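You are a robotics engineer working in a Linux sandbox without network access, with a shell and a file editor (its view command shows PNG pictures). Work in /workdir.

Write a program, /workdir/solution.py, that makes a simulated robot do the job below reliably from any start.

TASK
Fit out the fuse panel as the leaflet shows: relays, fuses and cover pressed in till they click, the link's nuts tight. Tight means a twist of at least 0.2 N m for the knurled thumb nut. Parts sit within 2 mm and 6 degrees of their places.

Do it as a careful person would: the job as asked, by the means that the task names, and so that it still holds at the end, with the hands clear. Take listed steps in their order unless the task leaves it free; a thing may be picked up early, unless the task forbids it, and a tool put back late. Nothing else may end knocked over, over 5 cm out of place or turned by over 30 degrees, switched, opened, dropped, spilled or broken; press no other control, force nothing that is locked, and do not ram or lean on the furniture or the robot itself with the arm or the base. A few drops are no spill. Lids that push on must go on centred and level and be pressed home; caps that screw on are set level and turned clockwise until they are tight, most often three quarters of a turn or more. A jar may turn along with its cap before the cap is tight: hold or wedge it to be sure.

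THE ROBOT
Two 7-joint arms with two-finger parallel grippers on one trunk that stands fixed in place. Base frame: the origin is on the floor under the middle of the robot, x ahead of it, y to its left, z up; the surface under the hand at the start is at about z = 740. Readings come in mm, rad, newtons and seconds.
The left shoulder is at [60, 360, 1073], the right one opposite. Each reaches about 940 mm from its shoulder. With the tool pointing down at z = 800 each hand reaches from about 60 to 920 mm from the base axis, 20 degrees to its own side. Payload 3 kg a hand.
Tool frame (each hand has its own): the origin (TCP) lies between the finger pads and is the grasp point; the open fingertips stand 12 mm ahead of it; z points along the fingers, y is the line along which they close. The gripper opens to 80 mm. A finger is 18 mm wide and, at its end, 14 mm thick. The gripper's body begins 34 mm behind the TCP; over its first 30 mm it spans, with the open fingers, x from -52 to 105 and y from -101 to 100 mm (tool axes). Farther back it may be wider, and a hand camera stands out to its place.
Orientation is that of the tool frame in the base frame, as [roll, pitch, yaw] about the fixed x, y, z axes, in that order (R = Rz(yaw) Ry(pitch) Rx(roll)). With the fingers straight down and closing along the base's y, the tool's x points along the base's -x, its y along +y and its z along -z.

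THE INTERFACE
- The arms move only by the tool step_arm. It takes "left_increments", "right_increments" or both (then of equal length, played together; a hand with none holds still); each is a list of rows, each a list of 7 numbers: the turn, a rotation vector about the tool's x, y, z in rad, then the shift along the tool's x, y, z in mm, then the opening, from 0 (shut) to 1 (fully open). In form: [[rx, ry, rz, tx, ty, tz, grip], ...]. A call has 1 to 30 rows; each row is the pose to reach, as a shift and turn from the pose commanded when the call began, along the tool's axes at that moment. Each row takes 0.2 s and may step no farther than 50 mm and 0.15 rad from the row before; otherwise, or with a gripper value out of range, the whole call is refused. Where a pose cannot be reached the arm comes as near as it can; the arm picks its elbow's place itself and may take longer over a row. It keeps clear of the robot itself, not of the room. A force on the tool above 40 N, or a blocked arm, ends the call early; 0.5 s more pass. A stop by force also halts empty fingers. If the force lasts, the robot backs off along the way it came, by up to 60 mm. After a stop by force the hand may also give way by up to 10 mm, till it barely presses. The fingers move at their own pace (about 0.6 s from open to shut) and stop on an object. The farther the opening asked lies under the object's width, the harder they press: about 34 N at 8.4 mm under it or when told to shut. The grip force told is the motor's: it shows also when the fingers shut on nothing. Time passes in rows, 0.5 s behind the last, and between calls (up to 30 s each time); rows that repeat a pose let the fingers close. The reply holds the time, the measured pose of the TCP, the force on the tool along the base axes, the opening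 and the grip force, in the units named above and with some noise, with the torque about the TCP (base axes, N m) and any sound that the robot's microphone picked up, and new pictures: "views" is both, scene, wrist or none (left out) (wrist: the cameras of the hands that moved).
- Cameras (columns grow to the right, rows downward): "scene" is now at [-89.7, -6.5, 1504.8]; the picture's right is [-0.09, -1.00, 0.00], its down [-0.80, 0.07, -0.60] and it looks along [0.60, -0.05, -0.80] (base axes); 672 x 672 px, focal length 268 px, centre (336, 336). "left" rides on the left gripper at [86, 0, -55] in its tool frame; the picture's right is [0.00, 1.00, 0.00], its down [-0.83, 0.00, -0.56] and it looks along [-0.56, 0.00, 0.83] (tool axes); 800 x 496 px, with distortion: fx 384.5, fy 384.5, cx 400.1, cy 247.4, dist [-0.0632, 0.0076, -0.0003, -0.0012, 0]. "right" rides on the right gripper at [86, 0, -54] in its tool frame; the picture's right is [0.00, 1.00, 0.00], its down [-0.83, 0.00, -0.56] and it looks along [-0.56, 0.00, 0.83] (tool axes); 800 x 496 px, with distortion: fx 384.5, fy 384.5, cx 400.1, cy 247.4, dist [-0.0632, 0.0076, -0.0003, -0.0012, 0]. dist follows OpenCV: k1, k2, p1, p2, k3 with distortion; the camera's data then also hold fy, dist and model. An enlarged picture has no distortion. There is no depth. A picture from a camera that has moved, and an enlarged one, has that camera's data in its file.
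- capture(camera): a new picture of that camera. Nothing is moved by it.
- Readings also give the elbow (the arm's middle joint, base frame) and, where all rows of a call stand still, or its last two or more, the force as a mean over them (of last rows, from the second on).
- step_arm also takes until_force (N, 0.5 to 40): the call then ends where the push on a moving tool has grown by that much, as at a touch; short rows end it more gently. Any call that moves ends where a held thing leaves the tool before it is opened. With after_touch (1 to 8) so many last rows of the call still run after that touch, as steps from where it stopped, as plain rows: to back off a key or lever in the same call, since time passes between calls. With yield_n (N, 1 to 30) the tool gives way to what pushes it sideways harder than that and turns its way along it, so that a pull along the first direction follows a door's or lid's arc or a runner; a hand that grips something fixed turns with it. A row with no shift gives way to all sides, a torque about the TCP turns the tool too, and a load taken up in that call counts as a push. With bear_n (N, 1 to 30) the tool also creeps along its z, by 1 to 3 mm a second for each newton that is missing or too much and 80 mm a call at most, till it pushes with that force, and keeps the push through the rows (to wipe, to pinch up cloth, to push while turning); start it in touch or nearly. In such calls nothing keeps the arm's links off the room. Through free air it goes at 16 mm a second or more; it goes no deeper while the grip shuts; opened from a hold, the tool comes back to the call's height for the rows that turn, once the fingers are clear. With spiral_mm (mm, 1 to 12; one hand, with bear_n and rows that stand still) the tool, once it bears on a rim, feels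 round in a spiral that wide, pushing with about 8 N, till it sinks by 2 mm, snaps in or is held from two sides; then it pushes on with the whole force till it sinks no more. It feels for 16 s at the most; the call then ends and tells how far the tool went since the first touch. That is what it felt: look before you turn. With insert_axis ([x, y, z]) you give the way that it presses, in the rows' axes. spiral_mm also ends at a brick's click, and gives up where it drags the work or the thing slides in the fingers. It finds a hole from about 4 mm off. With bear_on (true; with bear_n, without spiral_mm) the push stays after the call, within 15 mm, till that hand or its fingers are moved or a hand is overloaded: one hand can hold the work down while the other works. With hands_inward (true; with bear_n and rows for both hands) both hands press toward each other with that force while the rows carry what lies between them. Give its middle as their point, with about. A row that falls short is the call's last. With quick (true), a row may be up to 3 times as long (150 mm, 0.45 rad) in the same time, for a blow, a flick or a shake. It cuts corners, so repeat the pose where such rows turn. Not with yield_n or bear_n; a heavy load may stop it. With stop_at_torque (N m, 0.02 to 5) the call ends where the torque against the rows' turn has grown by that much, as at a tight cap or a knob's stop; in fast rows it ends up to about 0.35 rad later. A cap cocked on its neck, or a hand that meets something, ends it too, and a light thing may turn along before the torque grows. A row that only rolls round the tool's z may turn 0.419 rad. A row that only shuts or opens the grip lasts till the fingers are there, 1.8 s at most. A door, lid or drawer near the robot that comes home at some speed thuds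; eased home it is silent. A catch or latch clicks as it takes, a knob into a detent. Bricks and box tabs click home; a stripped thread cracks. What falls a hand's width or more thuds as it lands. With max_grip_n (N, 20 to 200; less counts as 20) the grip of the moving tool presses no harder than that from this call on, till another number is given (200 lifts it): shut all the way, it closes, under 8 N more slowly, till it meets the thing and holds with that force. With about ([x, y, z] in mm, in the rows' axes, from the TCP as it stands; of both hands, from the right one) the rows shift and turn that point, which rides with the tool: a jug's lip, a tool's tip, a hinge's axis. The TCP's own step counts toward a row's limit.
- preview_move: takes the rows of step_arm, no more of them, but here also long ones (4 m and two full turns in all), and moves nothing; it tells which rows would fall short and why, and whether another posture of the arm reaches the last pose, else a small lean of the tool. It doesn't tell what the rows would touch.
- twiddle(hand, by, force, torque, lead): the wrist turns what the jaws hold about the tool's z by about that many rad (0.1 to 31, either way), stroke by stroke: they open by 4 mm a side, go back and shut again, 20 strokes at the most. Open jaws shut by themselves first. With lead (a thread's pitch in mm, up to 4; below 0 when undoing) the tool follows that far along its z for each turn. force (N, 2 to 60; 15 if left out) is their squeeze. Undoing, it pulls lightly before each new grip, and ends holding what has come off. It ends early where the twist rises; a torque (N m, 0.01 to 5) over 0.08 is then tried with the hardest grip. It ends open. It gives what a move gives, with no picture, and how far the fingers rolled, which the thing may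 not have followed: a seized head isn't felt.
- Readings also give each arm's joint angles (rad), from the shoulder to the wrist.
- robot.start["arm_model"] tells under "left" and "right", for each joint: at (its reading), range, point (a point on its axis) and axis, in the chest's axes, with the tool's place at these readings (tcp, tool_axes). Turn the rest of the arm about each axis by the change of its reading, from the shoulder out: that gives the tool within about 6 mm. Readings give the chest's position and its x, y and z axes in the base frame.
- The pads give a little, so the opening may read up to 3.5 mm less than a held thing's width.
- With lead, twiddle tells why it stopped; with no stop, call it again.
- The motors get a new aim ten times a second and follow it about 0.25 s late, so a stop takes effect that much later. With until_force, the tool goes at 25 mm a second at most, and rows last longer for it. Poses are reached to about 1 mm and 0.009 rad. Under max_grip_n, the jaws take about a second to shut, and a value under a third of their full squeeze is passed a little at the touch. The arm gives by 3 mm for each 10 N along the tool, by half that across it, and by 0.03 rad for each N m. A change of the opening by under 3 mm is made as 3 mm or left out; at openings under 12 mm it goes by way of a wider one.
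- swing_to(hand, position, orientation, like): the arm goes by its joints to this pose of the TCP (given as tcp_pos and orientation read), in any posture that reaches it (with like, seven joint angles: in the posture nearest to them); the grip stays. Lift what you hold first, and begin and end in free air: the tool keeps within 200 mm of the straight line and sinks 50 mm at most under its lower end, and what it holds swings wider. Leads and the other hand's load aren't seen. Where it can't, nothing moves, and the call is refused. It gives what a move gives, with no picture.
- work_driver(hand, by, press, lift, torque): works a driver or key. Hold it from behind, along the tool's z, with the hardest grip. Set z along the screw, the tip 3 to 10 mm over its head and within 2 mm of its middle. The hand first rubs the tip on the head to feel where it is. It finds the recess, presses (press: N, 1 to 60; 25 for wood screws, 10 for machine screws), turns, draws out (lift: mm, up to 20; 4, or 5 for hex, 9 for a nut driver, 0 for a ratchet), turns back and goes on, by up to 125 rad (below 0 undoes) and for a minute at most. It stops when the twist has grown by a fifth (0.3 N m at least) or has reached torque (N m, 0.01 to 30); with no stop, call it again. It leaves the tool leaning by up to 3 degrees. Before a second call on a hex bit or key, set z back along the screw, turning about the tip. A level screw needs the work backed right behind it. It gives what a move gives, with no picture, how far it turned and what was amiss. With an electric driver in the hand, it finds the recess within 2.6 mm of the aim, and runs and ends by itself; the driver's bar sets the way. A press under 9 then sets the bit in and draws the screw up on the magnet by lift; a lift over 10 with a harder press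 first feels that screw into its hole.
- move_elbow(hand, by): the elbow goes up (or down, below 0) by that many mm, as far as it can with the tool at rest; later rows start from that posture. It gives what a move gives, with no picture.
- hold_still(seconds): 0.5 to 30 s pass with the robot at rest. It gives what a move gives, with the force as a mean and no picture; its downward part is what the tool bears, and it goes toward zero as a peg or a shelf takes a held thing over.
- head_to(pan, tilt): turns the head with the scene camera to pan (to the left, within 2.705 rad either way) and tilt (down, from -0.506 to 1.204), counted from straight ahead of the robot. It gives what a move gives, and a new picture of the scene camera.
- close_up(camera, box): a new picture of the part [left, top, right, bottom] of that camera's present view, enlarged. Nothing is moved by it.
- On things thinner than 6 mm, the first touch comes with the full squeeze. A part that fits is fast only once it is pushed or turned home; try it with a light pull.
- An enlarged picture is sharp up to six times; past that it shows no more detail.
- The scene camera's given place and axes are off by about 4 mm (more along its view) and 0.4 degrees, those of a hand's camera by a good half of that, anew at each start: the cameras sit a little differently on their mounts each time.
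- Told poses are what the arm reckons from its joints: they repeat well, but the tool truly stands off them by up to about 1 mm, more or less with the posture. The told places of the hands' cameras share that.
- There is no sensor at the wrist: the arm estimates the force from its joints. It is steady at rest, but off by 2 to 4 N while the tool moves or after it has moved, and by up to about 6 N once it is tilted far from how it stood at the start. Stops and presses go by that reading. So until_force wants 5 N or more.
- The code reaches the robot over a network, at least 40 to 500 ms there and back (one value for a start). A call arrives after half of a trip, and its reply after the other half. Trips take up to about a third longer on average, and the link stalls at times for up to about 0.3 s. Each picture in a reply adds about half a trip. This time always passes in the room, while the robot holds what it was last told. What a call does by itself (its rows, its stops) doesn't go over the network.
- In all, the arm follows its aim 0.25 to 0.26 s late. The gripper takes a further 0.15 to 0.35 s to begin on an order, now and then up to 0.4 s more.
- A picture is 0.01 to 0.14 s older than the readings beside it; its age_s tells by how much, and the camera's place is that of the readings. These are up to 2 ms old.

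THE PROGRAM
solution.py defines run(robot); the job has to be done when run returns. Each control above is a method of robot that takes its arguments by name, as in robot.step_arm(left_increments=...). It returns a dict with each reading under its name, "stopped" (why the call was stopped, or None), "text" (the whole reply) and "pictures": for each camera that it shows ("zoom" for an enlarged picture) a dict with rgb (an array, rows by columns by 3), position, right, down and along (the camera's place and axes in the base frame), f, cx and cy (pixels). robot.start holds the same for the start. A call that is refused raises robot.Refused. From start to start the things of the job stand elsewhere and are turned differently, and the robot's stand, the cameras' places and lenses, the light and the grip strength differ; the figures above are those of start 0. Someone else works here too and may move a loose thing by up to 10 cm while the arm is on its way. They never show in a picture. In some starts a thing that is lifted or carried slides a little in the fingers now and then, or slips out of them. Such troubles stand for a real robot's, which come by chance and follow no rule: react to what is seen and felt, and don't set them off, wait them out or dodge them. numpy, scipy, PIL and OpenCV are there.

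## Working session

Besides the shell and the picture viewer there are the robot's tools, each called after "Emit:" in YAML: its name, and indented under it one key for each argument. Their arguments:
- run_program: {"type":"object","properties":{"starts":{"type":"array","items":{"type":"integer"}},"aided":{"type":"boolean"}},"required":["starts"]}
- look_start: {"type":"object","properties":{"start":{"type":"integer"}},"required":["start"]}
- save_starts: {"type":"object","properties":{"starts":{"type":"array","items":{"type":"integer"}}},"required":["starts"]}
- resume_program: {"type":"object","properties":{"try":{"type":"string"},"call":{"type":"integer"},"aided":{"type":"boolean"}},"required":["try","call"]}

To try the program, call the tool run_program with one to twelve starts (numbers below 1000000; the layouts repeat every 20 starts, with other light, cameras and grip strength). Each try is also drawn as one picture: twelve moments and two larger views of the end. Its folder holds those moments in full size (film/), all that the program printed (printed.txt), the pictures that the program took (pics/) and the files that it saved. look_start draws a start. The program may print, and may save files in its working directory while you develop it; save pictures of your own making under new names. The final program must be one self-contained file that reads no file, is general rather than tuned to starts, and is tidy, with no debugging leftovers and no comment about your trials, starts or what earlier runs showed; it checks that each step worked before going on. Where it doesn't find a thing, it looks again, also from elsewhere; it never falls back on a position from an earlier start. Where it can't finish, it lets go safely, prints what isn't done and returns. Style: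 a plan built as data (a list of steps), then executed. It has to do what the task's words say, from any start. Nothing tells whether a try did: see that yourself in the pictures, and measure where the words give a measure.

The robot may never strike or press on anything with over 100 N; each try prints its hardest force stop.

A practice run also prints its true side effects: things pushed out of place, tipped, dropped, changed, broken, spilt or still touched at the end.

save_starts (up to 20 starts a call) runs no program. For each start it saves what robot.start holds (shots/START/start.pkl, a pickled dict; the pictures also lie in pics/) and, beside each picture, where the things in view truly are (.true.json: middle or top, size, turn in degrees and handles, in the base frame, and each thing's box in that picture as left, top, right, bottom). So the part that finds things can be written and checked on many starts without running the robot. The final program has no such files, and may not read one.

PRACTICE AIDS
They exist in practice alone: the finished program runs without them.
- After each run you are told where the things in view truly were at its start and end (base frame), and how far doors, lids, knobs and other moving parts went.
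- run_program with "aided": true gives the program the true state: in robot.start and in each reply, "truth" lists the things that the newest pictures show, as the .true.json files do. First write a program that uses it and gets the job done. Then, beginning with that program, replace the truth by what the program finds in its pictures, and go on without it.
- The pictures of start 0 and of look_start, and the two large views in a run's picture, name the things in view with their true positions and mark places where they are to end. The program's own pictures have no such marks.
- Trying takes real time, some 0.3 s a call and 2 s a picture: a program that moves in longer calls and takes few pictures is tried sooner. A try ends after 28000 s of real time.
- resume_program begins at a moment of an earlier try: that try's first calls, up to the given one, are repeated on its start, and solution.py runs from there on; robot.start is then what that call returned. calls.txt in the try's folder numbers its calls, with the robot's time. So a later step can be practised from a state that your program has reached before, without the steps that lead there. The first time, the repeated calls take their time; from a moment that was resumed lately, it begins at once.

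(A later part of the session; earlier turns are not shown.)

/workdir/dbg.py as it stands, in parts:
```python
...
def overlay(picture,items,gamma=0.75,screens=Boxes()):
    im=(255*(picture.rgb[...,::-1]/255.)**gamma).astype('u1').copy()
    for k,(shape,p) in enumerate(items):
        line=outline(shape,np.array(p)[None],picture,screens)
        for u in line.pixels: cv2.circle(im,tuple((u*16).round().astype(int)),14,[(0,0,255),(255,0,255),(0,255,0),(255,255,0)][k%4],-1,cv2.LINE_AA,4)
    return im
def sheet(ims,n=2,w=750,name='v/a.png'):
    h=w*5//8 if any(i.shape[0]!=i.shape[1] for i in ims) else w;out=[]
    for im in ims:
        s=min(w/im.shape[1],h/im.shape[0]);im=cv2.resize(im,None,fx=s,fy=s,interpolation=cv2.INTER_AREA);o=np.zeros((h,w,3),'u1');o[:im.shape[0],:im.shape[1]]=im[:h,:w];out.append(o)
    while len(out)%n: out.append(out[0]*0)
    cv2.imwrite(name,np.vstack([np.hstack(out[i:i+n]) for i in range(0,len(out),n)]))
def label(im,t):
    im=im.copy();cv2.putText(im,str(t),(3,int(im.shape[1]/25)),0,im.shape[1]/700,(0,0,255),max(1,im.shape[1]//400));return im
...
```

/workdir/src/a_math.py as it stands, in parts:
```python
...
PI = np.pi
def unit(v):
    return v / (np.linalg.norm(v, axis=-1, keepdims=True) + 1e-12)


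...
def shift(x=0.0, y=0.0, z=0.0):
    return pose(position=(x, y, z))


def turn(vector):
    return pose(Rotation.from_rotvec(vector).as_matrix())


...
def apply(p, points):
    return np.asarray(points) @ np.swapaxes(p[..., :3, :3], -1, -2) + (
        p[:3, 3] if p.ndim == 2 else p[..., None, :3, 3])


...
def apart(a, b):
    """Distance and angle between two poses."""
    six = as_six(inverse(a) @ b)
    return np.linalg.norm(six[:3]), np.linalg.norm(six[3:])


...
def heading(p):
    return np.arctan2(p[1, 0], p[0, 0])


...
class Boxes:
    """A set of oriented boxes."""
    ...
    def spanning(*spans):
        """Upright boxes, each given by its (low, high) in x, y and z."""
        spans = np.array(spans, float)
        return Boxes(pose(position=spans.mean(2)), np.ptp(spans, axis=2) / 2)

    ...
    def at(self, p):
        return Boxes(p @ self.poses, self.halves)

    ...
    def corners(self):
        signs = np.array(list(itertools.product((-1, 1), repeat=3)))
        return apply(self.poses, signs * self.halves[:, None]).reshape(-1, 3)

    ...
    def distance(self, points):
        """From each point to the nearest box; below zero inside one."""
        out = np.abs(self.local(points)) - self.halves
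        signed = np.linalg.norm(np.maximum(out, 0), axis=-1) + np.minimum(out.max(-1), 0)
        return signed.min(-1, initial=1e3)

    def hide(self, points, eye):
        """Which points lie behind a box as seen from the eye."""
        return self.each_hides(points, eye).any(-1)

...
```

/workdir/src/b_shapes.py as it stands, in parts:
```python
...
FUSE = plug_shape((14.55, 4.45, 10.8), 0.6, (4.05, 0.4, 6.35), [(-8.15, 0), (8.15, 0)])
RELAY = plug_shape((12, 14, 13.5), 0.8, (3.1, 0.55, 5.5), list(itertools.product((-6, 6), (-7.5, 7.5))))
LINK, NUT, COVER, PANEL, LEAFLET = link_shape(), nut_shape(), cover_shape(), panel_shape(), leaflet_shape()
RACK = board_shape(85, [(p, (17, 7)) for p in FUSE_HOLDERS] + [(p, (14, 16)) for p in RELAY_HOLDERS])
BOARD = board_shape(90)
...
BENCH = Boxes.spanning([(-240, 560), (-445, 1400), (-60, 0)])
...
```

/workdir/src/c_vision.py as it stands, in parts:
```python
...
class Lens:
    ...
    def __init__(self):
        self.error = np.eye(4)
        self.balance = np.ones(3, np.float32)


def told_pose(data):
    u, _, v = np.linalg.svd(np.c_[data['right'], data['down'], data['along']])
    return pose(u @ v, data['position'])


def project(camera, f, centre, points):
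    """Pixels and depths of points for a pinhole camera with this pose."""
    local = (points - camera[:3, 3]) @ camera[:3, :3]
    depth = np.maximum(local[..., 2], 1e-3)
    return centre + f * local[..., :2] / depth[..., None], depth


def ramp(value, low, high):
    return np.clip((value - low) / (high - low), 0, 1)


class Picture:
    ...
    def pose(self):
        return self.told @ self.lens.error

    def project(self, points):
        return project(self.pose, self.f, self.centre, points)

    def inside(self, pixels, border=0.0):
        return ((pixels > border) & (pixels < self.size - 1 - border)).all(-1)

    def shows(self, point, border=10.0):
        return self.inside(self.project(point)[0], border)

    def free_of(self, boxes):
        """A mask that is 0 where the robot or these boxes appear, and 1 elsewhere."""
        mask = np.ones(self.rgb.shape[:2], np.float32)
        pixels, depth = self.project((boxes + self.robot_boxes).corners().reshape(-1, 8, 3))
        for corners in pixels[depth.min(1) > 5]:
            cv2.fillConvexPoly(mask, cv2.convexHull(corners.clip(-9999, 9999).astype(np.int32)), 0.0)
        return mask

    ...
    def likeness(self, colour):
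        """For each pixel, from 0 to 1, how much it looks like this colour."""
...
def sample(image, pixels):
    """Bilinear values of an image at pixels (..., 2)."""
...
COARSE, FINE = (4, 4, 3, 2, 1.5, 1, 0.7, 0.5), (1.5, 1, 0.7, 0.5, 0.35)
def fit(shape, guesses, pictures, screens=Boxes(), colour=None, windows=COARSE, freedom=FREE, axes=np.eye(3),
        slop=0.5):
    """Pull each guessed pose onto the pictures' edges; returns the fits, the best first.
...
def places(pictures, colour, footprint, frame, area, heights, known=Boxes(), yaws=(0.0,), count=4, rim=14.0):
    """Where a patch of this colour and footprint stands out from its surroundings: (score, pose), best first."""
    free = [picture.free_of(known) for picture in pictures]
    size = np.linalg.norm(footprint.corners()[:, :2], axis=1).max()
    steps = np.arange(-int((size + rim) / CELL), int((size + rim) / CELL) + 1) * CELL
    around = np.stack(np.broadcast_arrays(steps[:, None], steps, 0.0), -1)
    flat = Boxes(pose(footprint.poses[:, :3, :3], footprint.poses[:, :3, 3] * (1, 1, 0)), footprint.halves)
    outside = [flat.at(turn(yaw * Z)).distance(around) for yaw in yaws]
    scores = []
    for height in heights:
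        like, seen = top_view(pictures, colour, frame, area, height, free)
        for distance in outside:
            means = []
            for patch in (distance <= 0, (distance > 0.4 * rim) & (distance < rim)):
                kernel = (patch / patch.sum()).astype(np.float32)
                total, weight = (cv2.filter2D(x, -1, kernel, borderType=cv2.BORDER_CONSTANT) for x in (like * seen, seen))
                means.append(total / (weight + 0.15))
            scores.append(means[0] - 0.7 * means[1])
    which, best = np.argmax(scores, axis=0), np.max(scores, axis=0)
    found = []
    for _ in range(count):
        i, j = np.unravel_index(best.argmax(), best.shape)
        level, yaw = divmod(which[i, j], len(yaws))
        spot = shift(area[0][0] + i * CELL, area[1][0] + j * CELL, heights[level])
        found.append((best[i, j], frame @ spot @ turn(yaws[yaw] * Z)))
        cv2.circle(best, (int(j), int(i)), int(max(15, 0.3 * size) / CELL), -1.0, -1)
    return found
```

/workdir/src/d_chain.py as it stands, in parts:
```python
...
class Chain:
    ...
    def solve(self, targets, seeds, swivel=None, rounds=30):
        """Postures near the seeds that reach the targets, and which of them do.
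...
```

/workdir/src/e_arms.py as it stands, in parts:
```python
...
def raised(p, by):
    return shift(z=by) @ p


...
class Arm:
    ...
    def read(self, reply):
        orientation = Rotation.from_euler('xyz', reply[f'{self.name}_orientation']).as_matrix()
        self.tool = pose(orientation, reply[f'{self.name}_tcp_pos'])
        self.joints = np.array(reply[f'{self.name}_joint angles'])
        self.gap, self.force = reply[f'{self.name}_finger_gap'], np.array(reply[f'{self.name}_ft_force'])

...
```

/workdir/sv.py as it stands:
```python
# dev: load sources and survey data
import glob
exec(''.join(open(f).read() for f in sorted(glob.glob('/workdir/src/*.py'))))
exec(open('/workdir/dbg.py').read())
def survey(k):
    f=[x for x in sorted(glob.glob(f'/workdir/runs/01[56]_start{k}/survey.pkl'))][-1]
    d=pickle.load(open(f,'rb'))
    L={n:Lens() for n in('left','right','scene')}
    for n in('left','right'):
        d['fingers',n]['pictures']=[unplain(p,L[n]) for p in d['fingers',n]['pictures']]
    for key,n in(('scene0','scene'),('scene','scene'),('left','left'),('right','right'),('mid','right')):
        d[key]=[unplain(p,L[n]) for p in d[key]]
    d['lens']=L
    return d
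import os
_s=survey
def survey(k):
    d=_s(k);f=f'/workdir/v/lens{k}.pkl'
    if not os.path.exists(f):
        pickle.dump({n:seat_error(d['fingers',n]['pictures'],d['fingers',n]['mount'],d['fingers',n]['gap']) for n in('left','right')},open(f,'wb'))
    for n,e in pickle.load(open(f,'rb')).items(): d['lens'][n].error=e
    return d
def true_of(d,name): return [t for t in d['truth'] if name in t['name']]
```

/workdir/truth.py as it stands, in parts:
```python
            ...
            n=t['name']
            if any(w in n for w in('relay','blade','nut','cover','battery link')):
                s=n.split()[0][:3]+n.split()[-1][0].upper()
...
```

View /workdir/v/a.png

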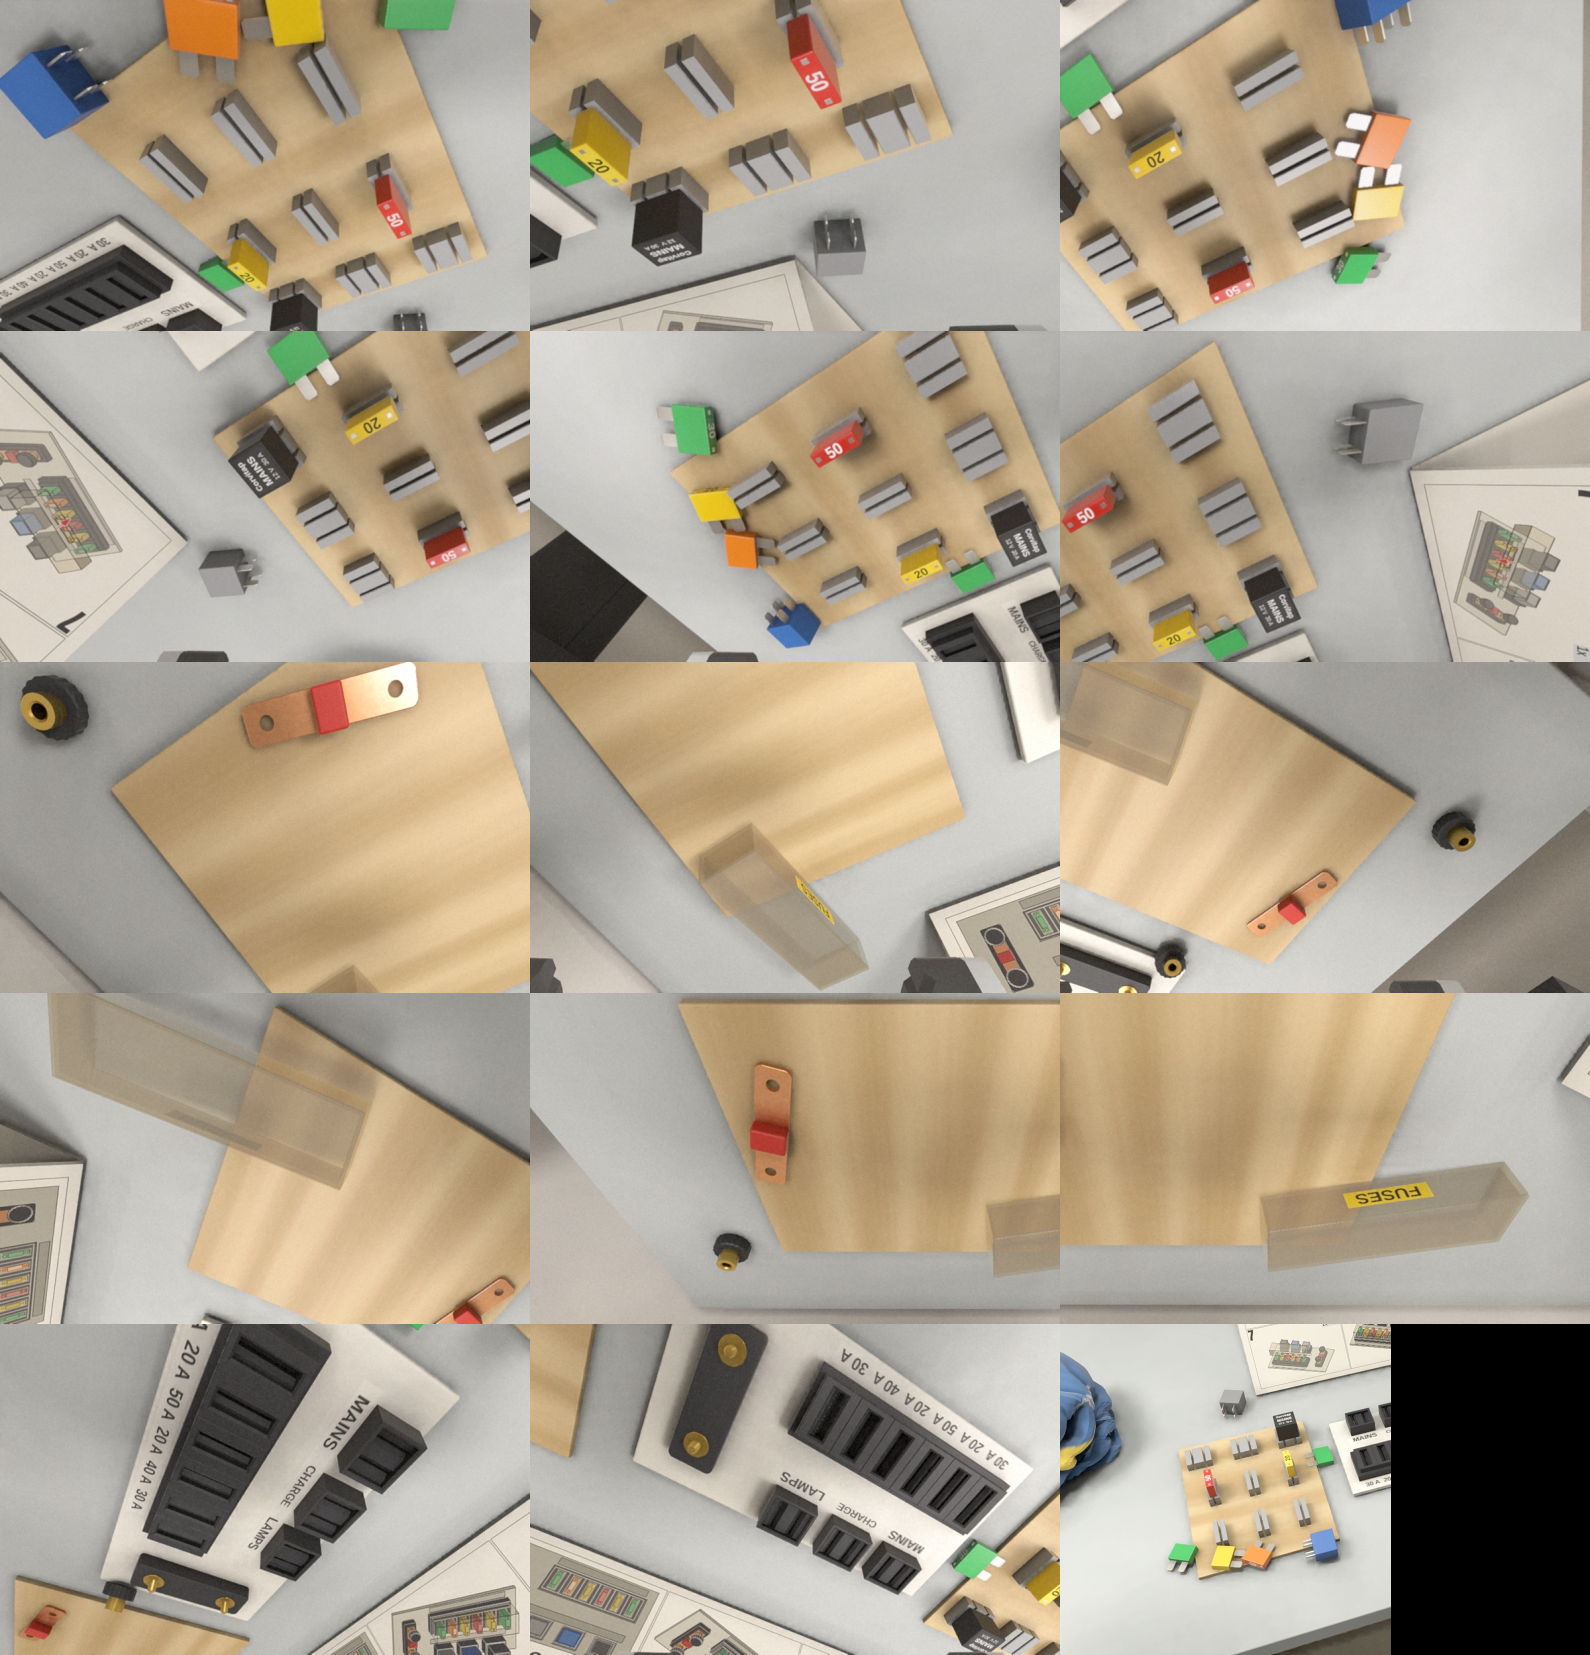

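```bash
cd /workdir && python - <<'E'
s=open('src/c_vision.py').read()
s=s.replace('''        self.balance = np.ones(3, np.float32)

''','''        self.balance = np.ones(3, np.float32)

    def learn_cast(self, pictures):
        """Take the pale parts of these pictures, which are mostly bench, for neutral."""
        rgb = np.concatenate([picture.rgb[::8, ::8].reshape(-1, 3) for picture in pictures]).astype(np.float32) + 1
        shares = rgb / rgb.mean(1, keepdims=True)
        pale = (np.ptp(shares, axis=1) < 0.25) & (rgb.mean(1) > 0.6 * np.median(rgb)) & (rgb.max(1) < 250)
        if pale.any():
            self.balance = 1 / np.median(shares[pale], axis=0)

''',1)
open('src/c_vision.py','w').write(s)
E
cat >> sv.py <<'E'
_s2=survey
def survey(k):
    d=_s2(k)
    d['lens']['left'].learn_cast(d['left']);d['lens']['right'].learn_cast(d['right']);d['lens']['scene'].learn_cast(d['scene'])
    return d
E
cat > t5.py <<'E'
exec(open('sv.py').read())
ims=[]
for k in range(20):
    d=survey(k);t=time.time();ps=d['left']+d['right']+d['mid']
    rough=d['panel']
    s,p=places(d['mid'],'black',PANEL.solid[1:7],rough,((-130,130),(-170,170)),(20,),yaws=np.arange(-4,5)*0.025,count=1,rim=18)[0]
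    g=[raised(p,-20)@shift(x,y) for x in(-3,3) for y in(-3,3)]
    b=fit(PANEL,g,d['mid'],colour='black',freedom=(30,30,2,1e-4,1e-4,1))[0]
    T=true_of(d,'panel plate')[0]
    print(k,f'{s:.2f}',p[:2,3]-T['centre'][:2],'panel',b.pose[:3,3]-np.r_[T['centre'][:2],740],f'{np.degrees(heading(b.pose))-90-T["yaw"]:.2f} {b.support:.2f}',end=' ')
    panel=b.pose;out={'panel':panel}
    for name,shape,area,pics in(('rack',RACK,((-220,180),(60,460)),d['left']),('link parts',BOARD,((-220,180),(-460,-60)),d['right'])):
        s,p=places(pics,'wood',shape.solid[:1],panel,area,(6,),yaws=np.arange(-10,11)*0.035,count=1)[0]
        g=[raised(p,-6)@shift(x,y) for x in(-4,0,4) for y in(-4,0,4)]
        b=fit(shape,g,pics,colour='wood',freedom=(30,30,1,1e-4,1e-4,1))[0];T=true_of(d,name)[0];out[name]=b.pose
        print(name[:4],f'{s:.2f}',b.pose[:3,3]-np.r_[T['centre'][:2],740],f'{np.degrees(heading(b.pose))-90-T["yaw"]:.1f} {b.support:.2f}',end=' ')
    print(f'{time.time()-t:.1f}s')
    pickle.dump(out,open(f'v/fix{k}.pkl','wb'))
    if k in(1,3,4,8):
        p=d['left'][1]
        ims+=[overlay(p,[(RACK,out['rack'])])]+[label(cv2.cvtColor((p.likeness(c)*255).astype('u1'),cv2.COLOR_GRAY2BGR),c) for c in('grey','black','yellow','orange')]
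sheet(ims,5,320)
E
python t5.py
```

```text
0 0.69 [0. 0.] panel [-0.05  0.23 -0.81] 0.02 0.69 rack 0.53 [ 0.47 -0.18 -1.04] 0.2 0.58 link 0.77 [-0.48 -0.31 -2.04] -0.4 0.78 4.0s
1 0.65 [-0.11 -0.3 ] panel [ 0.25  0.7  -1.21] -0.02 0.70 rack 0.52 [ 0.13  0.79 -1.65] -0.1 0.62 link 0.81 [-0.01  0.96 -1.72] 0.0 0.78 3.7s
2 0.62 [-2.3  0.2] panel [-0.71  0.2  -1.2 ] -0.03 0.65 rack 0.56 [-0.31  1.05 -1.81] 0.1 0.58 link 0.77 [-0.86 -0.01 -2.31] 0.4 0.76 3.8s
3 0.68 [-2.5  0. ] panel [ 0.03  0.28 -1.59] 0.11 0.58 rack 0.58 [ 0.03 -0.19 -1.91] -0.1 0.63 link 0.79 [-0.44 -1.28 -2.31] -0.1 0.74 3.9s
4 0.70 [0. 0.] panel [-0.12 -0.62 -1.32] -0.09 0.69 rack 0.56 [ 0.34  0.14 -1.39] 0.0 0.57 link 0.79 [ 0.67 -1.2  -1.87] -0.3 0.84 3.8s
5 0.64 [-0.11 -0.4 ] panel [-0.33  1.52 -1.26] 0.15 0.69 rack 0.57 [ 0.54 -0.39 -1.44] -0.0 0.60 link 0.76 [-0.32  0.49 -2.21] 0.5 0.75 3.8s
6 0.70 [-0.  -0.2] panel [-0.45 -0.4  -1.15] -0.02 0.63 rack 0.59 [ 0.67  0.1  -1.94] -0.0 0.59 link 0.79 [ 0.32 -1.22 -1.35] -0.0 0.70 2.7s
7 0.64 [0.  0.1] panel [-0.57  0.17 -1.98] -0.01 0.57 rack 0.57 [ 0.62  0.43 -1.33] 0.3 0.62 link 0.76 [ 0.64  0.16 -1.67] 0.1 0.74 3.0s
8 0.70 [-2.5  2.5] panel [ 0.27  0.42 -1.12] -0.06 0.68 rack 0.52 [ 0.19 -0.43 -1.  ] -0.2 0.62 link 0.78 [-1.12  0.67 -1.79] -0.0 0.79 2.6s
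9 0.64 [-2.5  0. ] panel [-0.76  0.54 -1.49] 0.04 0.66 rack 0.57 [-0.08  0.13 -1.32] 0.2 0.61 link 0.81 [ 0.51  0.51 -2.35] -0.5 0.74 2.9s
10 0.62 [-0.1  0. ] panel [-1.28  0.73 -1.41] 0.03 0.65 rack 0.56 [-0.29  1.   -2.32] -0.1 0.59 link 0.75 [ 0.52  1.25 -2.22] 0.2 0.75 3.7s
11 0.68 [-2.5  2.5] panel [-0.16  0.53 -1.75] 0.08 0.62 rack 0.49 [ 0.21  0.78 -1.73] 0.1 0.60 link 0.77 [-1.27  0.77 -2.5 ] -0.2 0.77 3.2s
12 0.67 [-2.5  0. ] panel [-0.86  0.46 -0.84] 0.02 0.65 rack 0.56 [-0.07  0.11 -1.79] 0.4 0.65 link 0.76 [-0.   -0.62 -1.55] 0.1 0.79 2.6s
13 0.71 [-0.21 -0.3 ] panel [ 0.13 -0.76 -1.46] -0.13 0.59 rack 0.53 [-0.24  0.02 -1.43] -0.0 0.55 link 0.77 [ 0.74 -0.11 -1.89] -0.6 0.67 2.8s
14 0.74 [-2.21  2.19] panel [-0.    0.6  -0.99] 0.09 0.73 rack 0.56 [-0.06  0.01 -1.51] -0.1 0.64 link 0.79 [ 0.7   1.15 -1.75] 0.1 0.71 3.8s
15 0.62 [-2.19  0.49] panel [ 0.21 -0.4  -1.87] -0.15 0.61 rack 0.45 [-1.2  -0.25 -1.64] 0.4 0.59 link 0.73 [ 1.33  0.44 -2.56] -0.5 0.69 3.5s
16 0.66 [0. 0.] panel [-0.16 -0.36 -1.  ] -0.03 0.67 rack 0.55 [-0.32  0.36 -1.43] 0.0 0.61 link 0.76 [ 0.58 -0.08 -1.81] 0.5 0.79 3.8s
17 0.68 [0.  2.5] panel [-0.89  0.54 -1.32] 0.02 0.68 rack 0.54 [-0.91 -0.   -1.81] 0.2 0.58 link 0.75 [ 0.68  0.91 -1.64] 0.2 0.76 3.6s
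18 0.64 [0.  2.5] panel [-0.16 -0.58 -1.09] 0.01 0.61 rack 0.53 [-0.76 -0.43 -1.89] -0.0 0.59 link 0.74 [ 1.15  0.58 -1.96] 0.4 0.69 3.7s
19 0.59 [0. 0.] panel [-0.79 -0.56 -2.37] -0.37 0.45 rack 0.59 [ 0.27 -0.03 -1.43] 0.0 0.56 link 0.78 [ 1.11  0.67 -1.56] -0.0 0.85 3.7s
```

View /workdir/v/a.png

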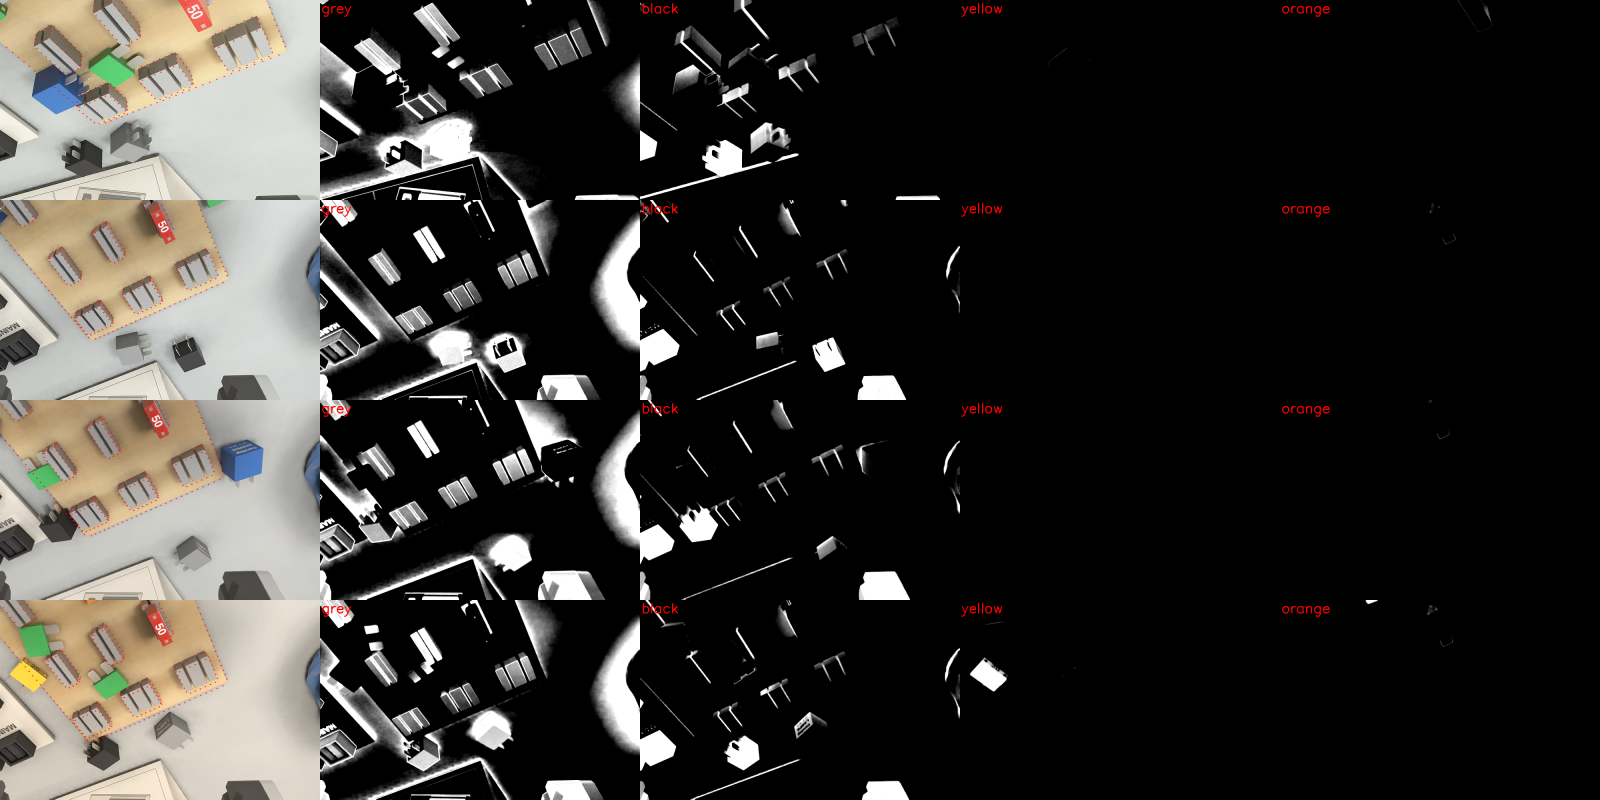

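```bash
cd /workdir && cat > t6.py <<'E'
exec(open('sv.py').read())
R={}
for k in range(20):
    d=survey(k);F=pickle.load(open(f'v/fix{k}.pkl','rb'))
    for name,shape,groups,col in(('rack',RACK,[d['left'][i:i+2] for i in(0,2,4)],'wood'),('link parts',BOARD,[d['right'][i:i+2] for i in(0,2,4)],'wood'),('panel',PANEL,[[p] for p in d['mid']],'black')):
        T=true_of(d,name if name!='panel' else 'panel plate')[0];c=np.r_[T['centre'][:2],740]
        for ps in groups:
            b=fit(shape,[F[name]],ps,colour=col,freedom=(30,30,30,3e-3,3e-3,1),slop=0.01,windows=(2,)+FINE)[0]
            e=b.pose[:3,3]-c;v=c-ps[0].pose[:3,3];h=unit(v*(1,1,0))
            R.setdefault(name,[]).append([e@h,e@np.cross(Z,h),e[2],np.linalg.norm(v),np.degrees(np.arccos(-unit(v)[2]))])
for n,r in R.items(): print(n,np.median(r,0),np.std(r,0))
E
python t6.py
```

```text
rack [ -0.13  -0.3   -1.58 282.23  27.7 ] [ 0.65  0.69  0.62 11.95  9.16]
link parts [ -0.01   0.07  -2.06 278.1   27.94] [ 0.88  0.81  0.4  25.19  8.32]
panel [ -0.48   0.04  -1.3  258.65  40.28] [ 0.75  0.56  0.4   5.1  11.3 ]
```

```bash
cd /workdir && cat > src/c_vision2.py <<'E'
# ---------------------------------------------------------------- recognising the parts

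def directions(count):
    """Unit vectors spread evenly over the sphere."""
    heights, angles = np.linspace(-1, 1, 2 * count + 1)[1::2], np.arange(count) * 2.399963
    return np.c_[np.sqrt(1 - heights ** 2) * np.cos(angles), np.sqrt(1 - heights ** 2) * np.sin(angles), heights]


def turn_onto(a, b):
    """The shortest turn that takes one direction to another."""
    axis = np.cross(a, b)
    axis = unit(axis) if np.linalg.norm(axis) > 1e-6 else unit(np.cross(a, [0.6, 0.8, 0.001]))
    return turn(axis * np.arccos(np.clip(np.dot(unit(a), unit(b)), -1, 1)))


def attitudes(ups, yaws, span=2 * PI):
    """Orientations that bring each of these directions of a part upward, at evenly spread headings."""
    return [turn(k * span / yaws * Z) @ turn_onto(unit(np.array(up, float)), Z) for up in ups for k in range(yaws)]


CUBE_TURNS = pose(Rotation.create_group('O').as_matrix())
HALF_TURN = turn(PI * Z)
FLIPS = [np.eye(4), turn(PI * X)]


def centre_of(pictures, colour, spot, radius):
    """The point near a spot on which the pictures' patches of this colour agree."""
    steps = np.linspace(-1, 1, 21)
    disc = np.array([p for p in itertools.product(steps, steps) if np.hypot(*p) <= 1])
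    for _ in range(4):
        normal, pull = 0.02 * np.eye(3), 0.02 * spot
        for picture in pictures:
            pixel, depth = picture.project(spot)
            pixels = pixel + disc * radius * picture.f / depth
            like = sample(picture.likeness(colour), pixels) * picture.inside(pixels)
            slant = (like @ pixels / (like.sum() + 1e-6) - picture.centre) / picture.f
            ray = unit(picture.pose[:3, :3] @ np.r_[slant, 1])
            across = (np.eye(3) - np.outer(ray, ray)) * like.mean() * picture.inside(pixels).mean() ** 6 * 4
            normal, pull = normal + across, pull + across @ picture.pose[:3, 3]
        spot = np.linalg.solve(normal, pull)
    return spot


def colour_share(kind, colour, place, pictures, screens):
    """How much of a part's body shows its colour in the pictures."""
    points = apply(place, np.array(list(itertools.product((-0.6, 0, 0.6), repeat=3))) * kind.body)
    shares = []
    for picture in pictures:
        pixels = picture.project(points)[0]
        seen = picture.inside(pixels) & ~(screens + picture.robot_boxes).hide(points, picture.pose[:3, 3])
        shares += list(sample(picture.likeness(colour), pixels[seen]))
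    return np.sum(shares) / (len(shares) + 3)


def distinct(fits, count):
    kept = []
    for one in fits:
        if len(kept) < count and all(np.any(np.array(apart(one.pose, other.pose)) > (3, 0.2)) for other in kept):
            kept.append(one)
    return kept


def recognise(kind, colour, spots, pictures, screens, ground):
    """The pose in which a part of this kind best explains the pictures round these spots."""
    guesses = [shift(*spot) @ attitude for spot in spots for attitude in kind.attitudes]
    fits = fit(kind.shape, guesses, pictures, screens, colour, windows=(4, 4, 3))
    fits = fit(kind.shape, [one.pose for one in distinct(fits, 20)], pictures, screens, colour)
    guesses = [one.pose @ other_way for one in distinct(fits, 3) for other_way in kind.lookalikes]
    fits = fit(kind.shape, guesses, pictures, screens, colour, windows=COARSE[2:])
    sunk = -ground.distance(apply(np.array([one.pose for one in fits]), kind.shape.solid.corners())).min(1)
    return fits[np.argmax([one.evidence for one in fits] * (1 - ramp(sunk, 3, 8)))]


def lid_places(pictures, half_x, half_y, frame, area, height, known, count=5):
    """Where the pictures show the four edges of a level rectangle: (score, pose), best first."""
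    xs, ys = (np.arange(low, high, 1.0) for low, high in area)
    grid = apply(frame, np.stack(np.broadcast_arrays(xs[:, None], ys, height), -1).reshape(-1, 3))
    views = []
    for picture in pictures:
        pixels = picture.project(grid)[0].reshape(len(xs), -1, 2)
        seen = sample(picture.free_of(known), pixels) * picture.inside(pixels, 6)
        tone = sample(picture.tone(1.5), pixels)
        slopes = [cv2.resize(cv2.Sobel(tone, -1, *d) / 8, None, fx=1, fy=1) for d in ((0, 1), (1, 0))]
        views.append((seen.astype(np.float32), *((a * b).sum(-1) for a, b in itertools.combinations_with_replacement(slopes, 2))))
    seen = sum(view[0] for view in views)
    yaws, scores = np.arange(0, PI, 0.04), []
    reach = int(np.hypot(half_x, half_y) / 2) + 2
    for yaw in yaws:
        sides = []
        for angle, offset, length in ((yaw, half_x, half_y), (yaw + PI / 2, half_y, half_x)):
            c, s = np.cos(angle), np.sin(angle)
            edge = 0
            for weight, xx, xy, yy in views:
                across = np.float32(c * c) * xx + np.float32(2 * c * s) * xy + np.float32(s * s) * yy
                clear = np.maximum(5 * across - 4 * (xx + yy), 0) / (xx + yy + np.float32(0.006 ** 2))
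                edge = edge + weight * cv2.dilate(clear, np.ones((3, 3)))
            edge = cv2.resize(edge / (seen + 0.5), None, fx=0.5, fy=0.5, interpolation=cv2.INTER_AREA)
            for side in (offset, -offset):
                steps = np.linspace(-length, length, 150)[:, None] * (-s, c) + side * np.array([c, s])
                kernel = np.zeros((2 * reach + 1,) * 2, np.float32)
                np.add.at(kernel, tuple((steps / 2 + reach).round().astype(int).T), 1 / 150)
                sides.append(cv2.filter2D(edge, -1, kernel, borderType=cv2.BORDER_CONSTANT))
        scores.append(np.prod(np.array(sides) + 0.1, axis=0) ** 0.25 - 0.1)
    which, best = np.argmax(scores, axis=0), np.max(scores, axis=0)
    found = []
    for _ in range(count):
        i, j = np.unravel_index(best.argmax(), best.shape)
        spot = shift(xs[0] + 2 * i + 0.5, ys[0] + 2 * j + 0.5, height)
        found.append((best[i, j], frame @ spot @ turn(yaws[which[i, j]] * Z)))
        cv2.circle(best, (int(j), int(i)), 4, -1.0, -1)
    return found


E
cat > t7.py <<'E'
exec(open('sv.py').read())
Kind=namedtuple('Kind','name shape body attitudes lookalikes off')
KF=Kind('blade fuse',FUSE,(14.55,4.45,10.8),attitudes([Y,Z,X,(.5,1,0),(-.5,1,0),(0,1,.5),(0,1,-.5),(0,1,1.3),(1.3,1,0)],8,PI),CUBE_TURNS,6.35)
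KR=Kind('relay',RELAY,(12,14,13.5),attitudes([X,Y,Z,(.5,1,0),(-.5,1,0),(0,1,.5),(0,1,-.5),(1,1,1)],8,PI),CUBE_TURNS,5.5)
KN=Kind('nut',NUT,(9,9,5),attitudes([Z,-Z],1)+attitudes([X,(1,0,.6),(1,0,-.6),(1,0,2),(1,0,-2)],12),FLIPS,6)
KL=Kind('battery link',LINK,(6.9,9.4,5),attitudes([Z,-Z,Y,(.25,0,1),(-.25,0,1)],18,PI),[np.eye(4),HALF_TURN],1.5)
DOT=Boxes.spanning([(-8,8),(-8,8),(-1,1)])
ks=[int(a) for a in sys.argv[1:]]
for k in ks:
    d=survey(k);F=pickle.load(open(f'v/fix{k}.pkl','rb'));panel=F['panel']
    leaf=Boxes.spanning([(170,350),(-300,150),(0,100)]).at(panel)
    known=PANEL.solid[1:].at(panel)+RACK.solid[1:].at(F['rack'])+leaf
    screens=PANEL.opaque.at(panel)+RACK.opaque.at(F['rack'])
    ground=BENCH.at(panel)+RACK.solid[:1].at(F['rack'])+BOARD.solid.at(F['link parts'])
    print('---',k)
    for kind,col,n,side in((KF,'green',2,1),(KF,'yellow',2,1),(KF,'red',1,1),(KF,'orange',1,1),(KR,'blue',1,1),(KR,'black',1,1),(KR,'grey',1,1),(KN,'black',2,-1),(KL,'red',1,-1)):
        t=time.time();pics=(d['left'] if side>0 else d['right'])+d['mid']
        area=((-235,200),(60,440)) if side>0 else ((-235,200),(-440,-60))
        C=places(pics,col,DOT,panel,area,(6,14,22,30),known,count=n+2,rim=26)
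        T=[t for t in true_of(d,kind.name) if kind in(KN,KL) or col in t['name']]
        out=[]
        for s,p in C:
            if s<0.2: out.append(f'({s:.2f})');continue
            ps=[q for q in pics if q.shows(p[:3,3])]
            c=centre_of(ps,col,p[:3,3],22)
            b=recognise(kind,col,[c],ps,screens,ground)
            cs=colour_share(kind,col,b.pose,ps,screens)
            cen=apply(b.pose,(0,0,-kind.off));e=min((cen-t['centre'] for t in T),key=np.linalg.norm)
            out.append(f'[{s:.2f} mv{np.linalg.norm(c-b.pose[:3,3]):.0f} sup{b.support:.2f} col{cs:.2f} '+(f'e{e.round(1)}]' if np.linalg.norm(e)<30 else 'far]'))
        print(kind.name[-5:],col,*out,f'{time.time()-t:.0f}s')
E
(python t7.py 6 1 > v/o1.txt &  python t7.py 8 4 > v/o2.txt; wait); cat v/o1.txt v/o2.txt
```

```text
--- 6
 fuse green [0.86 mv2 sup0.73 col0.96 e[-0.7  0.6 -1.3]] [0.84 mv2 sup0.77 col0.93 e[-0.3  0.3 -3.1]] [0.48 mv2 sup0.77 col0.95 e[ 0.3  0.2 -2.3]] [0.47 mv2 sup0.70 col0.96 e[-0.7  0.7 -1.4]] 11s
 fuse yellow [0.82 mv1 sup0.72 col0.93 e[ 0.   0.  -0.8]] [0.56 mv5 sup0.73 col0.60 e[-0.5  0.7 -2.1]] [0.50 mv5 sup0.68 col0.51 e[-0.8  0.7 -2.6]] [0.43 mv2 sup0.78 col0.92 e[ 0.4 -0.6 -2.2]] 10s
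 fuse red [0.59 mv1 sup0.77 col0.79 e[ 0.6  0.3 -2. ]] [0.27 mv1 sup0.77 col0.79 e[ 0.6  0.3 -2. ]] [0.23 mv1 sup0.77 col0.79 e[ 0.6  0.3 -2. ]] 9s
 fuse orange [0.69 mv8 sup0.73 col0.75 e[-0.1 -0.2 -2.2]] [0.52 mv7 sup0.73 col0.75 e[-0.1 -0.2 -2.2]] [0.29 mv7 sup0.73 col0.75 e[-0.1 -0.2 -2.2]] 5s
relay blue [0.82 mv4 sup0.74 col0.92 e[-0.6  0.4 -2.2]] [0.74 mv4 sup0.74 col0.92 e[-0.6  0.4 -2.2]] [0.56 mv26 sup0.72 col0.85 e[-0.6  0.4 -2.3]] 5s
relay black [0.69 mv9 sup0.81 col0.70 e[-0.3  0.4 -1.4]] [0.68 mv5 sup0.45 col0.90 far] [0.62 mv21 sup0.46 col0.90 far] 6s
--- 8
 fuse green [0.86 mv3 sup0.83 col0.92 e[ 0.1 -0.4 -2.1]] [0.80 mv1 sup0.77 col0.89 e[-0.4  0.1 -0.1]] [0.59 mv1 sup0.77 col0.89 e[-0.4  0.1 -0.1]] [0.54 mv3 sup0.83 col0.92 e[ 0.1 -0.4 -2.1]] 14s
 fuse yellow [0.82 mv2 sup0.86 col0.90 e[ 0.9  0.5 -1.9]] [0.78 mv2 sup0.71 col0.84 e[-1.2 -0.5 -0.7]] [0.60 mv2 sup0.86 col0.90 e[ 0.9  0.5 -1.9]] [0.59 mv2 sup0.71 col0.84 e[-1.2 -0.5 -0.7]] 8s
 fuse red [0.59 mv2 sup0.79 col0.81 e[-0.6 -0.3 -1.1]] [0.30 mv2 sup0.79 col0.81 e[-0.6 -0.3 -1.1]] [0.29 mv2 sup0.76 col0.74 e[-1.2 -0.4 -0.7]] 8s
 fuse orange [0.85 mv1 sup0.84 col0.94 e[ 0.   0.5 -2. ]] [0.62 mv1 sup0.81 col0.92 e[ 0.1  0.4 -1.8]] [0.44 mv1 sup0.84 col0.94 e[ 0.   0.5 -2. ]] 6sTraceback (most recent call last):
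  File "/workdir/t7.py", line 26, in <module>
    b=recognise(kind,col,[c],ps,screens,ground)
  File "<string>", line 699, in recognise
  File "<string>", line 556, in fit
ValueError: operands could not be broadcast together with shapes (64,6) (8,) 
Traceback (most recent call last):
  File "/workdir/t7.py", line 26, in <module>
    b=recognise(kind,col,[c],ps,screens,ground)
  File "<string>", line 699, in recognise
  File "<string>", line 556, in fit
ValueError: operands could not be broadcast together with shapes (64,6) (8,) 
```

```bash
cd /workdir && export OMP_NUM_THREADS=1 OPENBLAS_NUM_THREADS=1 && sed -i 's/int(max(15, 0.3 \* size) \/ CELL)/int(max(22, 0.3 * size) \/ CELL)/' src/c_vision.py && sed -i 's/^import glob$/import glob,cv2;cv2.setNumThreads(1)/' sv.py && python - <<'E'
s=open('t7.py').read()
s=s.replace("ps=[q for q in pics if q.shows(p[:3,3])]","ps=[q for q in pics if q.shows(p[:3,3])]\n            if len(ps)<2: out.append('unseen');continue")
s=s.replace("in((KF,'green',2,1),(KF,'yellow',2,1),(KF,'red',1,1),(KF,'orange',1,1),(KR,'blue',1,1),","in(")
s=s.replace("count=n+2","count=n+1+2*(col=='grey')")
s+='''    t=time.time()
    T=true_of(d,'cover')[0]
    edges=BOARD.solid[:1].at(F['link parts'])
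    C=lid_places(d['right'],22.2,75,panel,((-235,240),(-440,-110)),33,PANEL.solid.at(panel)+leaf,count=3)
    out=[]
    for s,p in C:
        g=[p@shift(z=-14.6+z)@turn(a*X) for z,a in((-3.5,0),(2.5,0),(0,0.04),(0,-0.04))]
        b=fit(COVER,g,d['right'],screens,windows=COARSE[2:])[0]
        out.append(f'[{s:.2f} sup{b.support:.2f} e{(b.pose[:3,3]-T["centre"]).round(1)} {(np.degrees(heading(b.pose))-T["yaw"]+45)%90-45:.1f}]')
    print('cover',*out,f'{time.time()-t:.0f}s')
'''
open('t7.py','w').write(s)
E
(python t7.py 6 1 0 2 3 > v/o1.txt &  python t7.py 8 4 5 7 9 > v/o2.txt; wait); cat v/o1.txt v/o2.txt
```

```text
--- 6
relay black [0.69 mv9 sup0.81 col0.70 e[-0.3  0.4 -1.4]] unseen 5s
relay grey unseen unseen unseen [0.61 mv3 sup0.36 col0.56 far] 2s
nut black unseen [0.80 mv6 sup0.53 col0.77 e[ 0.9 -5.3 -4.1]] [0.65 mv4 sup0.72 col0.59 e[ 0.3 -1.4 -1.1]] 2s
 link red [0.77 mv1 sup0.77 col0.97 e[ 0.3 -1.  -0.8]] [0.24 mv1 sup0.77 col0.97 e[ 0.3 -1.  -0.8]] 5s
cover [0.63 sup0.56 e[-0.  -0.7 -0.8] 0.1] [0.51 sup0.36 e[ 1.1 -7.4 -4.4] 3.2] [0.47 sup0.17 e[-67.7  78.2  -0.9] -0.6] 3s
--- 1
relay black unseen [0.73 mv1 sup0.83 col0.94 e[-0.4  1.  -0.8]] 4s
relay grey unseen [0.64 mv3 sup0.39 col0.62 far] unseen [0.62 mv5 sup0.40 col0.56 far] 5s
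nut black [0.68 mv5 sup0.65 col0.63 e[-0.3 -0.6  0.9]] [0.66 mv6 sup0.37 col0.71 e[-0.4  2.7 -4.2]] [0.42 mv6 sup0.61 col0.55 e[ 0.2 -1.7  1.9]] 3s
 link red [0.77 mv1 sup0.81 col0.97 e[-0.8  0.6  0.4]] [0.23 mv1 sup0.79 col0.96 e[-0.8  0.7  0.7]] 4s
cover [0.62 sup0.76 e[ 0.5  0.6 -1.9] 0.8] [0.49 sup0.37 e[-5.5  0.3 -1.6] -2.9] [0.43 sup0.22 e[-209.4   44.7   -5. ] -12.2] 3s
--- 0
relay black unseen [0.72 mv1 sup0.81 col0.88 e[ 0.3  0.4 -1.7]] 3s
relay grey [0.70 mv3 sup0.69 col0.83 e[ 0.4  0.5 -1.6]] [0.67 mv5 sup0.20 col0.90 far] unseen unseen 4s
nut black [0.85 mv1 sup0.77 col0.94 e[-0.3  0.2 -1.8]] [0.76 mv2 sup0.74 col0.84 e[-0.3  0.2 -1.5]] unseen 3s
 link red [0.72 mv2 sup0.80 col0.97 e[-0.5 -0.4 -1.3]] [0.22 mv2 sup0.80 col0.97 e[-0.5 -0.4 -1.3]] 5s
cover [0.77 sup0.75 e[ 0.1  0.  -1.9] 0.1] [0.45 sup0.23 e[-6.7 -4.3 -3.3] -8.9] [0.44 sup0.23 e[ 6.6  5.4 -1.1] -7.2] 3s
--- 2
relay black [0.76 mv2 sup0.76 col0.88 e[-0.6  0.8 -0.5]] [0.76 mv17 sup0.35 col0.90 far] 4s
relay grey [0.70 mv6 sup0.62 col0.74 far] [0.67 mv5 sup0.19 col0.91 far] unseen unseen 4s
nut black [0.85 mv2 sup0.80 col0.97 e[ 0.1 -0.8 -3.5]] [0.85 mv2 sup0.79 col0.96 e[-1.2 -0.5 -3.4]] unseen 3s
 link red [0.73 mv1 sup0.76 col0.94 e[-1.7  0.6 -2.2]] [0.21 mv1 sup0.77 col0.95 e[-1.6  0.4 -2. ]] 3s
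cover [0.74 sup0.75 e[ 0.   1.2 -3.8] -0.3] [0.57 sup0.64 e[-6.1  2.9 -4.9] -0.2] [0.54 sup0.17 e[-59.1 -88.3  -3.2] 7.5] 3s
--- 3
relay black unseen [0.76 mv2 sup0.84 col0.91 e[ 1.  -1.  -1.9]] 3s
relay grey unseen unseen [0.68 mv9 sup0.42 col0.78 far] [0.67 mv3 sup0.20 col0.92 far] 4s
nut black [0.66 mv7 sup0.74 col0.92 e[-0.4  0.1 -0.9]] [0.65 mv2 sup0.73 col0.96 e[-0.8 -1.3 -0.9]] unseen 3s
 link red [0.74 mv1 sup0.74 col0.96 e[-0.8 -0.6 -0.8]] [0.21 mv1 sup0.73 col0.96 e[-0.8 -0.6 -0.8]] 4s
cover [0.52 sup0.70 e[-0.5 -0.9 -2.1] 0.1] [0.45 sup0.20 e[-137.1   45.6   -0.7] -39.7] [0.44 sup0.18 e[-113.2   75.7    0.2] -43.3] 3s
--- 8
relay black unseen [0.75 mv1 sup0.70 col0.93 e[-0.7 -1.9 -1.7]] 3s
relay grey unseen [0.68 mv1 sup0.14 col0.91 far] [0.66 mv10 sup0.32 col0.78 far] unseen 3s
nut black [0.85 mv1 sup0.78 col0.98 e[-1.1  0.5 -0.9]] [0.85 mv2 sup0.78 col0.97 e[-1.   0.8 -0.8]] unseen 3s
 link red [0.81 mv1 sup0.85 col0.95 e[-0.7  0.4  0.1]] [0.28 mv1 sup0.85 col0.95 e[-0.7  0.4  0.1]] 3s
cover [0.59 sup0.49 e[-0.9  0.5 -1.3] -0.4] [0.49 sup0.17 e[-111.4   88.6   -1.3] 28.2] [0.46 sup0.43 e[-10.5   6.6   0. ] 0.2] 3s
--- 4
relay black [0.76 mv10 sup0.35 col0.90 far] unseen 1s
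relay grey [0.69 mv2 sup0.14 col0.84 far] [0.64 mv4 sup0.16 col0.86 far] [0.63 mv6 sup0.26 col0.74 far] [0.62 mv7 sup0.69 col0.87 e[ 1.  -0.1 -1.7]] 9s
nut black [0.85 mv1 sup0.82 col0.96 e[ 0.5 -1.2 -2. ]] unseen unseen 1s
 link red [0.78 mv1 sup0.88 col0.97 e[ 0.4 -0.6 -1.1]] [0.25 mv1 sup0.88 col0.97 e[ 0.4 -0.6 -1.1]] 5s
cover [0.65 sup0.78 e[ 0.6 -1.1 -1.5] -0.6] [0.43 sup0.14 e[-59.   78.8  -0.2] -13.2] [0.43 sup0.23 e[-172.3   72.8   -2.9] -23.3] 3s
--- 5
relay black [0.77 mv2 sup0.76 col0.94 e[ 1.5 -0.8 -2.1]] unseen 3s
relay grey unseen [0.65 mv5 sup0.47 col0.60 far] unseen unseen 2s
nut black [0.84 mv2 sup0.82 col0.93 e[ 0.4  1.4 -3. ]] [0.81 mv2 sup0.78 col0.91 e[ 0.6  1.2 -2.7]] [0.39 mv2 sup0.82 col0.93 e[ 0.4  1.4 -3. ]] 3s
 link red [0.77 mv1 sup0.79 col0.96 e[ 0.4  1.7 -2. ]] (0.15) 2s
cover [0.60 sup0.27 e[-68.3  83.4  -0.6] -5.4] [0.60 sup0.58 e[-0.8  1.1 -2.7] 0.0] [0.53 sup0.45 e[-10.7  -1.4  -2.2] -0.0] 3s
--- 7
relay black [0.76 mv1 sup0.83 col0.93 e[-0.6  0.4 -1.3]] unseen 4s
relay grey unseen [0.64 mv6 sup0.33 col0.65 far] unseen [0.63 mv3 sup0.39 col0.62 far] 4s
nut black [0.86 mv1 sup0.73 col0.96 e[ 0.4 -0.9 -4.3]] [0.72 mv3 sup0.70 col0.77 e[-0.6  0.6 -4. ]] unseen 2s
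 link red [0.73 mv1 sup0.77 col0.98 e[-0.6  0.3 -1.8]] (0.17) 3s
cover [0.77 sup0.75 e[ 1.  -0.5 -3.9] -0.3] [0.50 sup0.25 e[ 8.7 -3.  -4.8] 5.9] [0.49 sup0.22 e[-6.8  1.2 -2.1] -8.0] 3s
--- 9
relay black unseen [0.69 mv3 sup0.80 col0.75 e[ 1.2 -0.2 -1.7]] 3s
relay grey [0.65 mv2 sup0.46 col0.58 far] unseen unseen unseen 2s
nut black [0.85 mv4 sup0.80 col0.97 e[-0.6  1.3 -3.1]] [0.66 mv3 sup0.41 col0.87 e[  3.5   3.8 -11.8]] unseen 3s
 link red [0.76 mv2 sup0.86 col0.96 e[ 0.   1.9 -1.6]] [0.21 mv5 sup0.34 col0.15 far] 3s
cover [0.63 sup0.82 e[ 0.4  0.9 -3.1] 0.3] [0.45 sup0.25 e[-90.7  29.4  -2.9] -29.4] [0.45 sup0.23 e[-133.3   32.8   -1.8] -28.9] 3s
```

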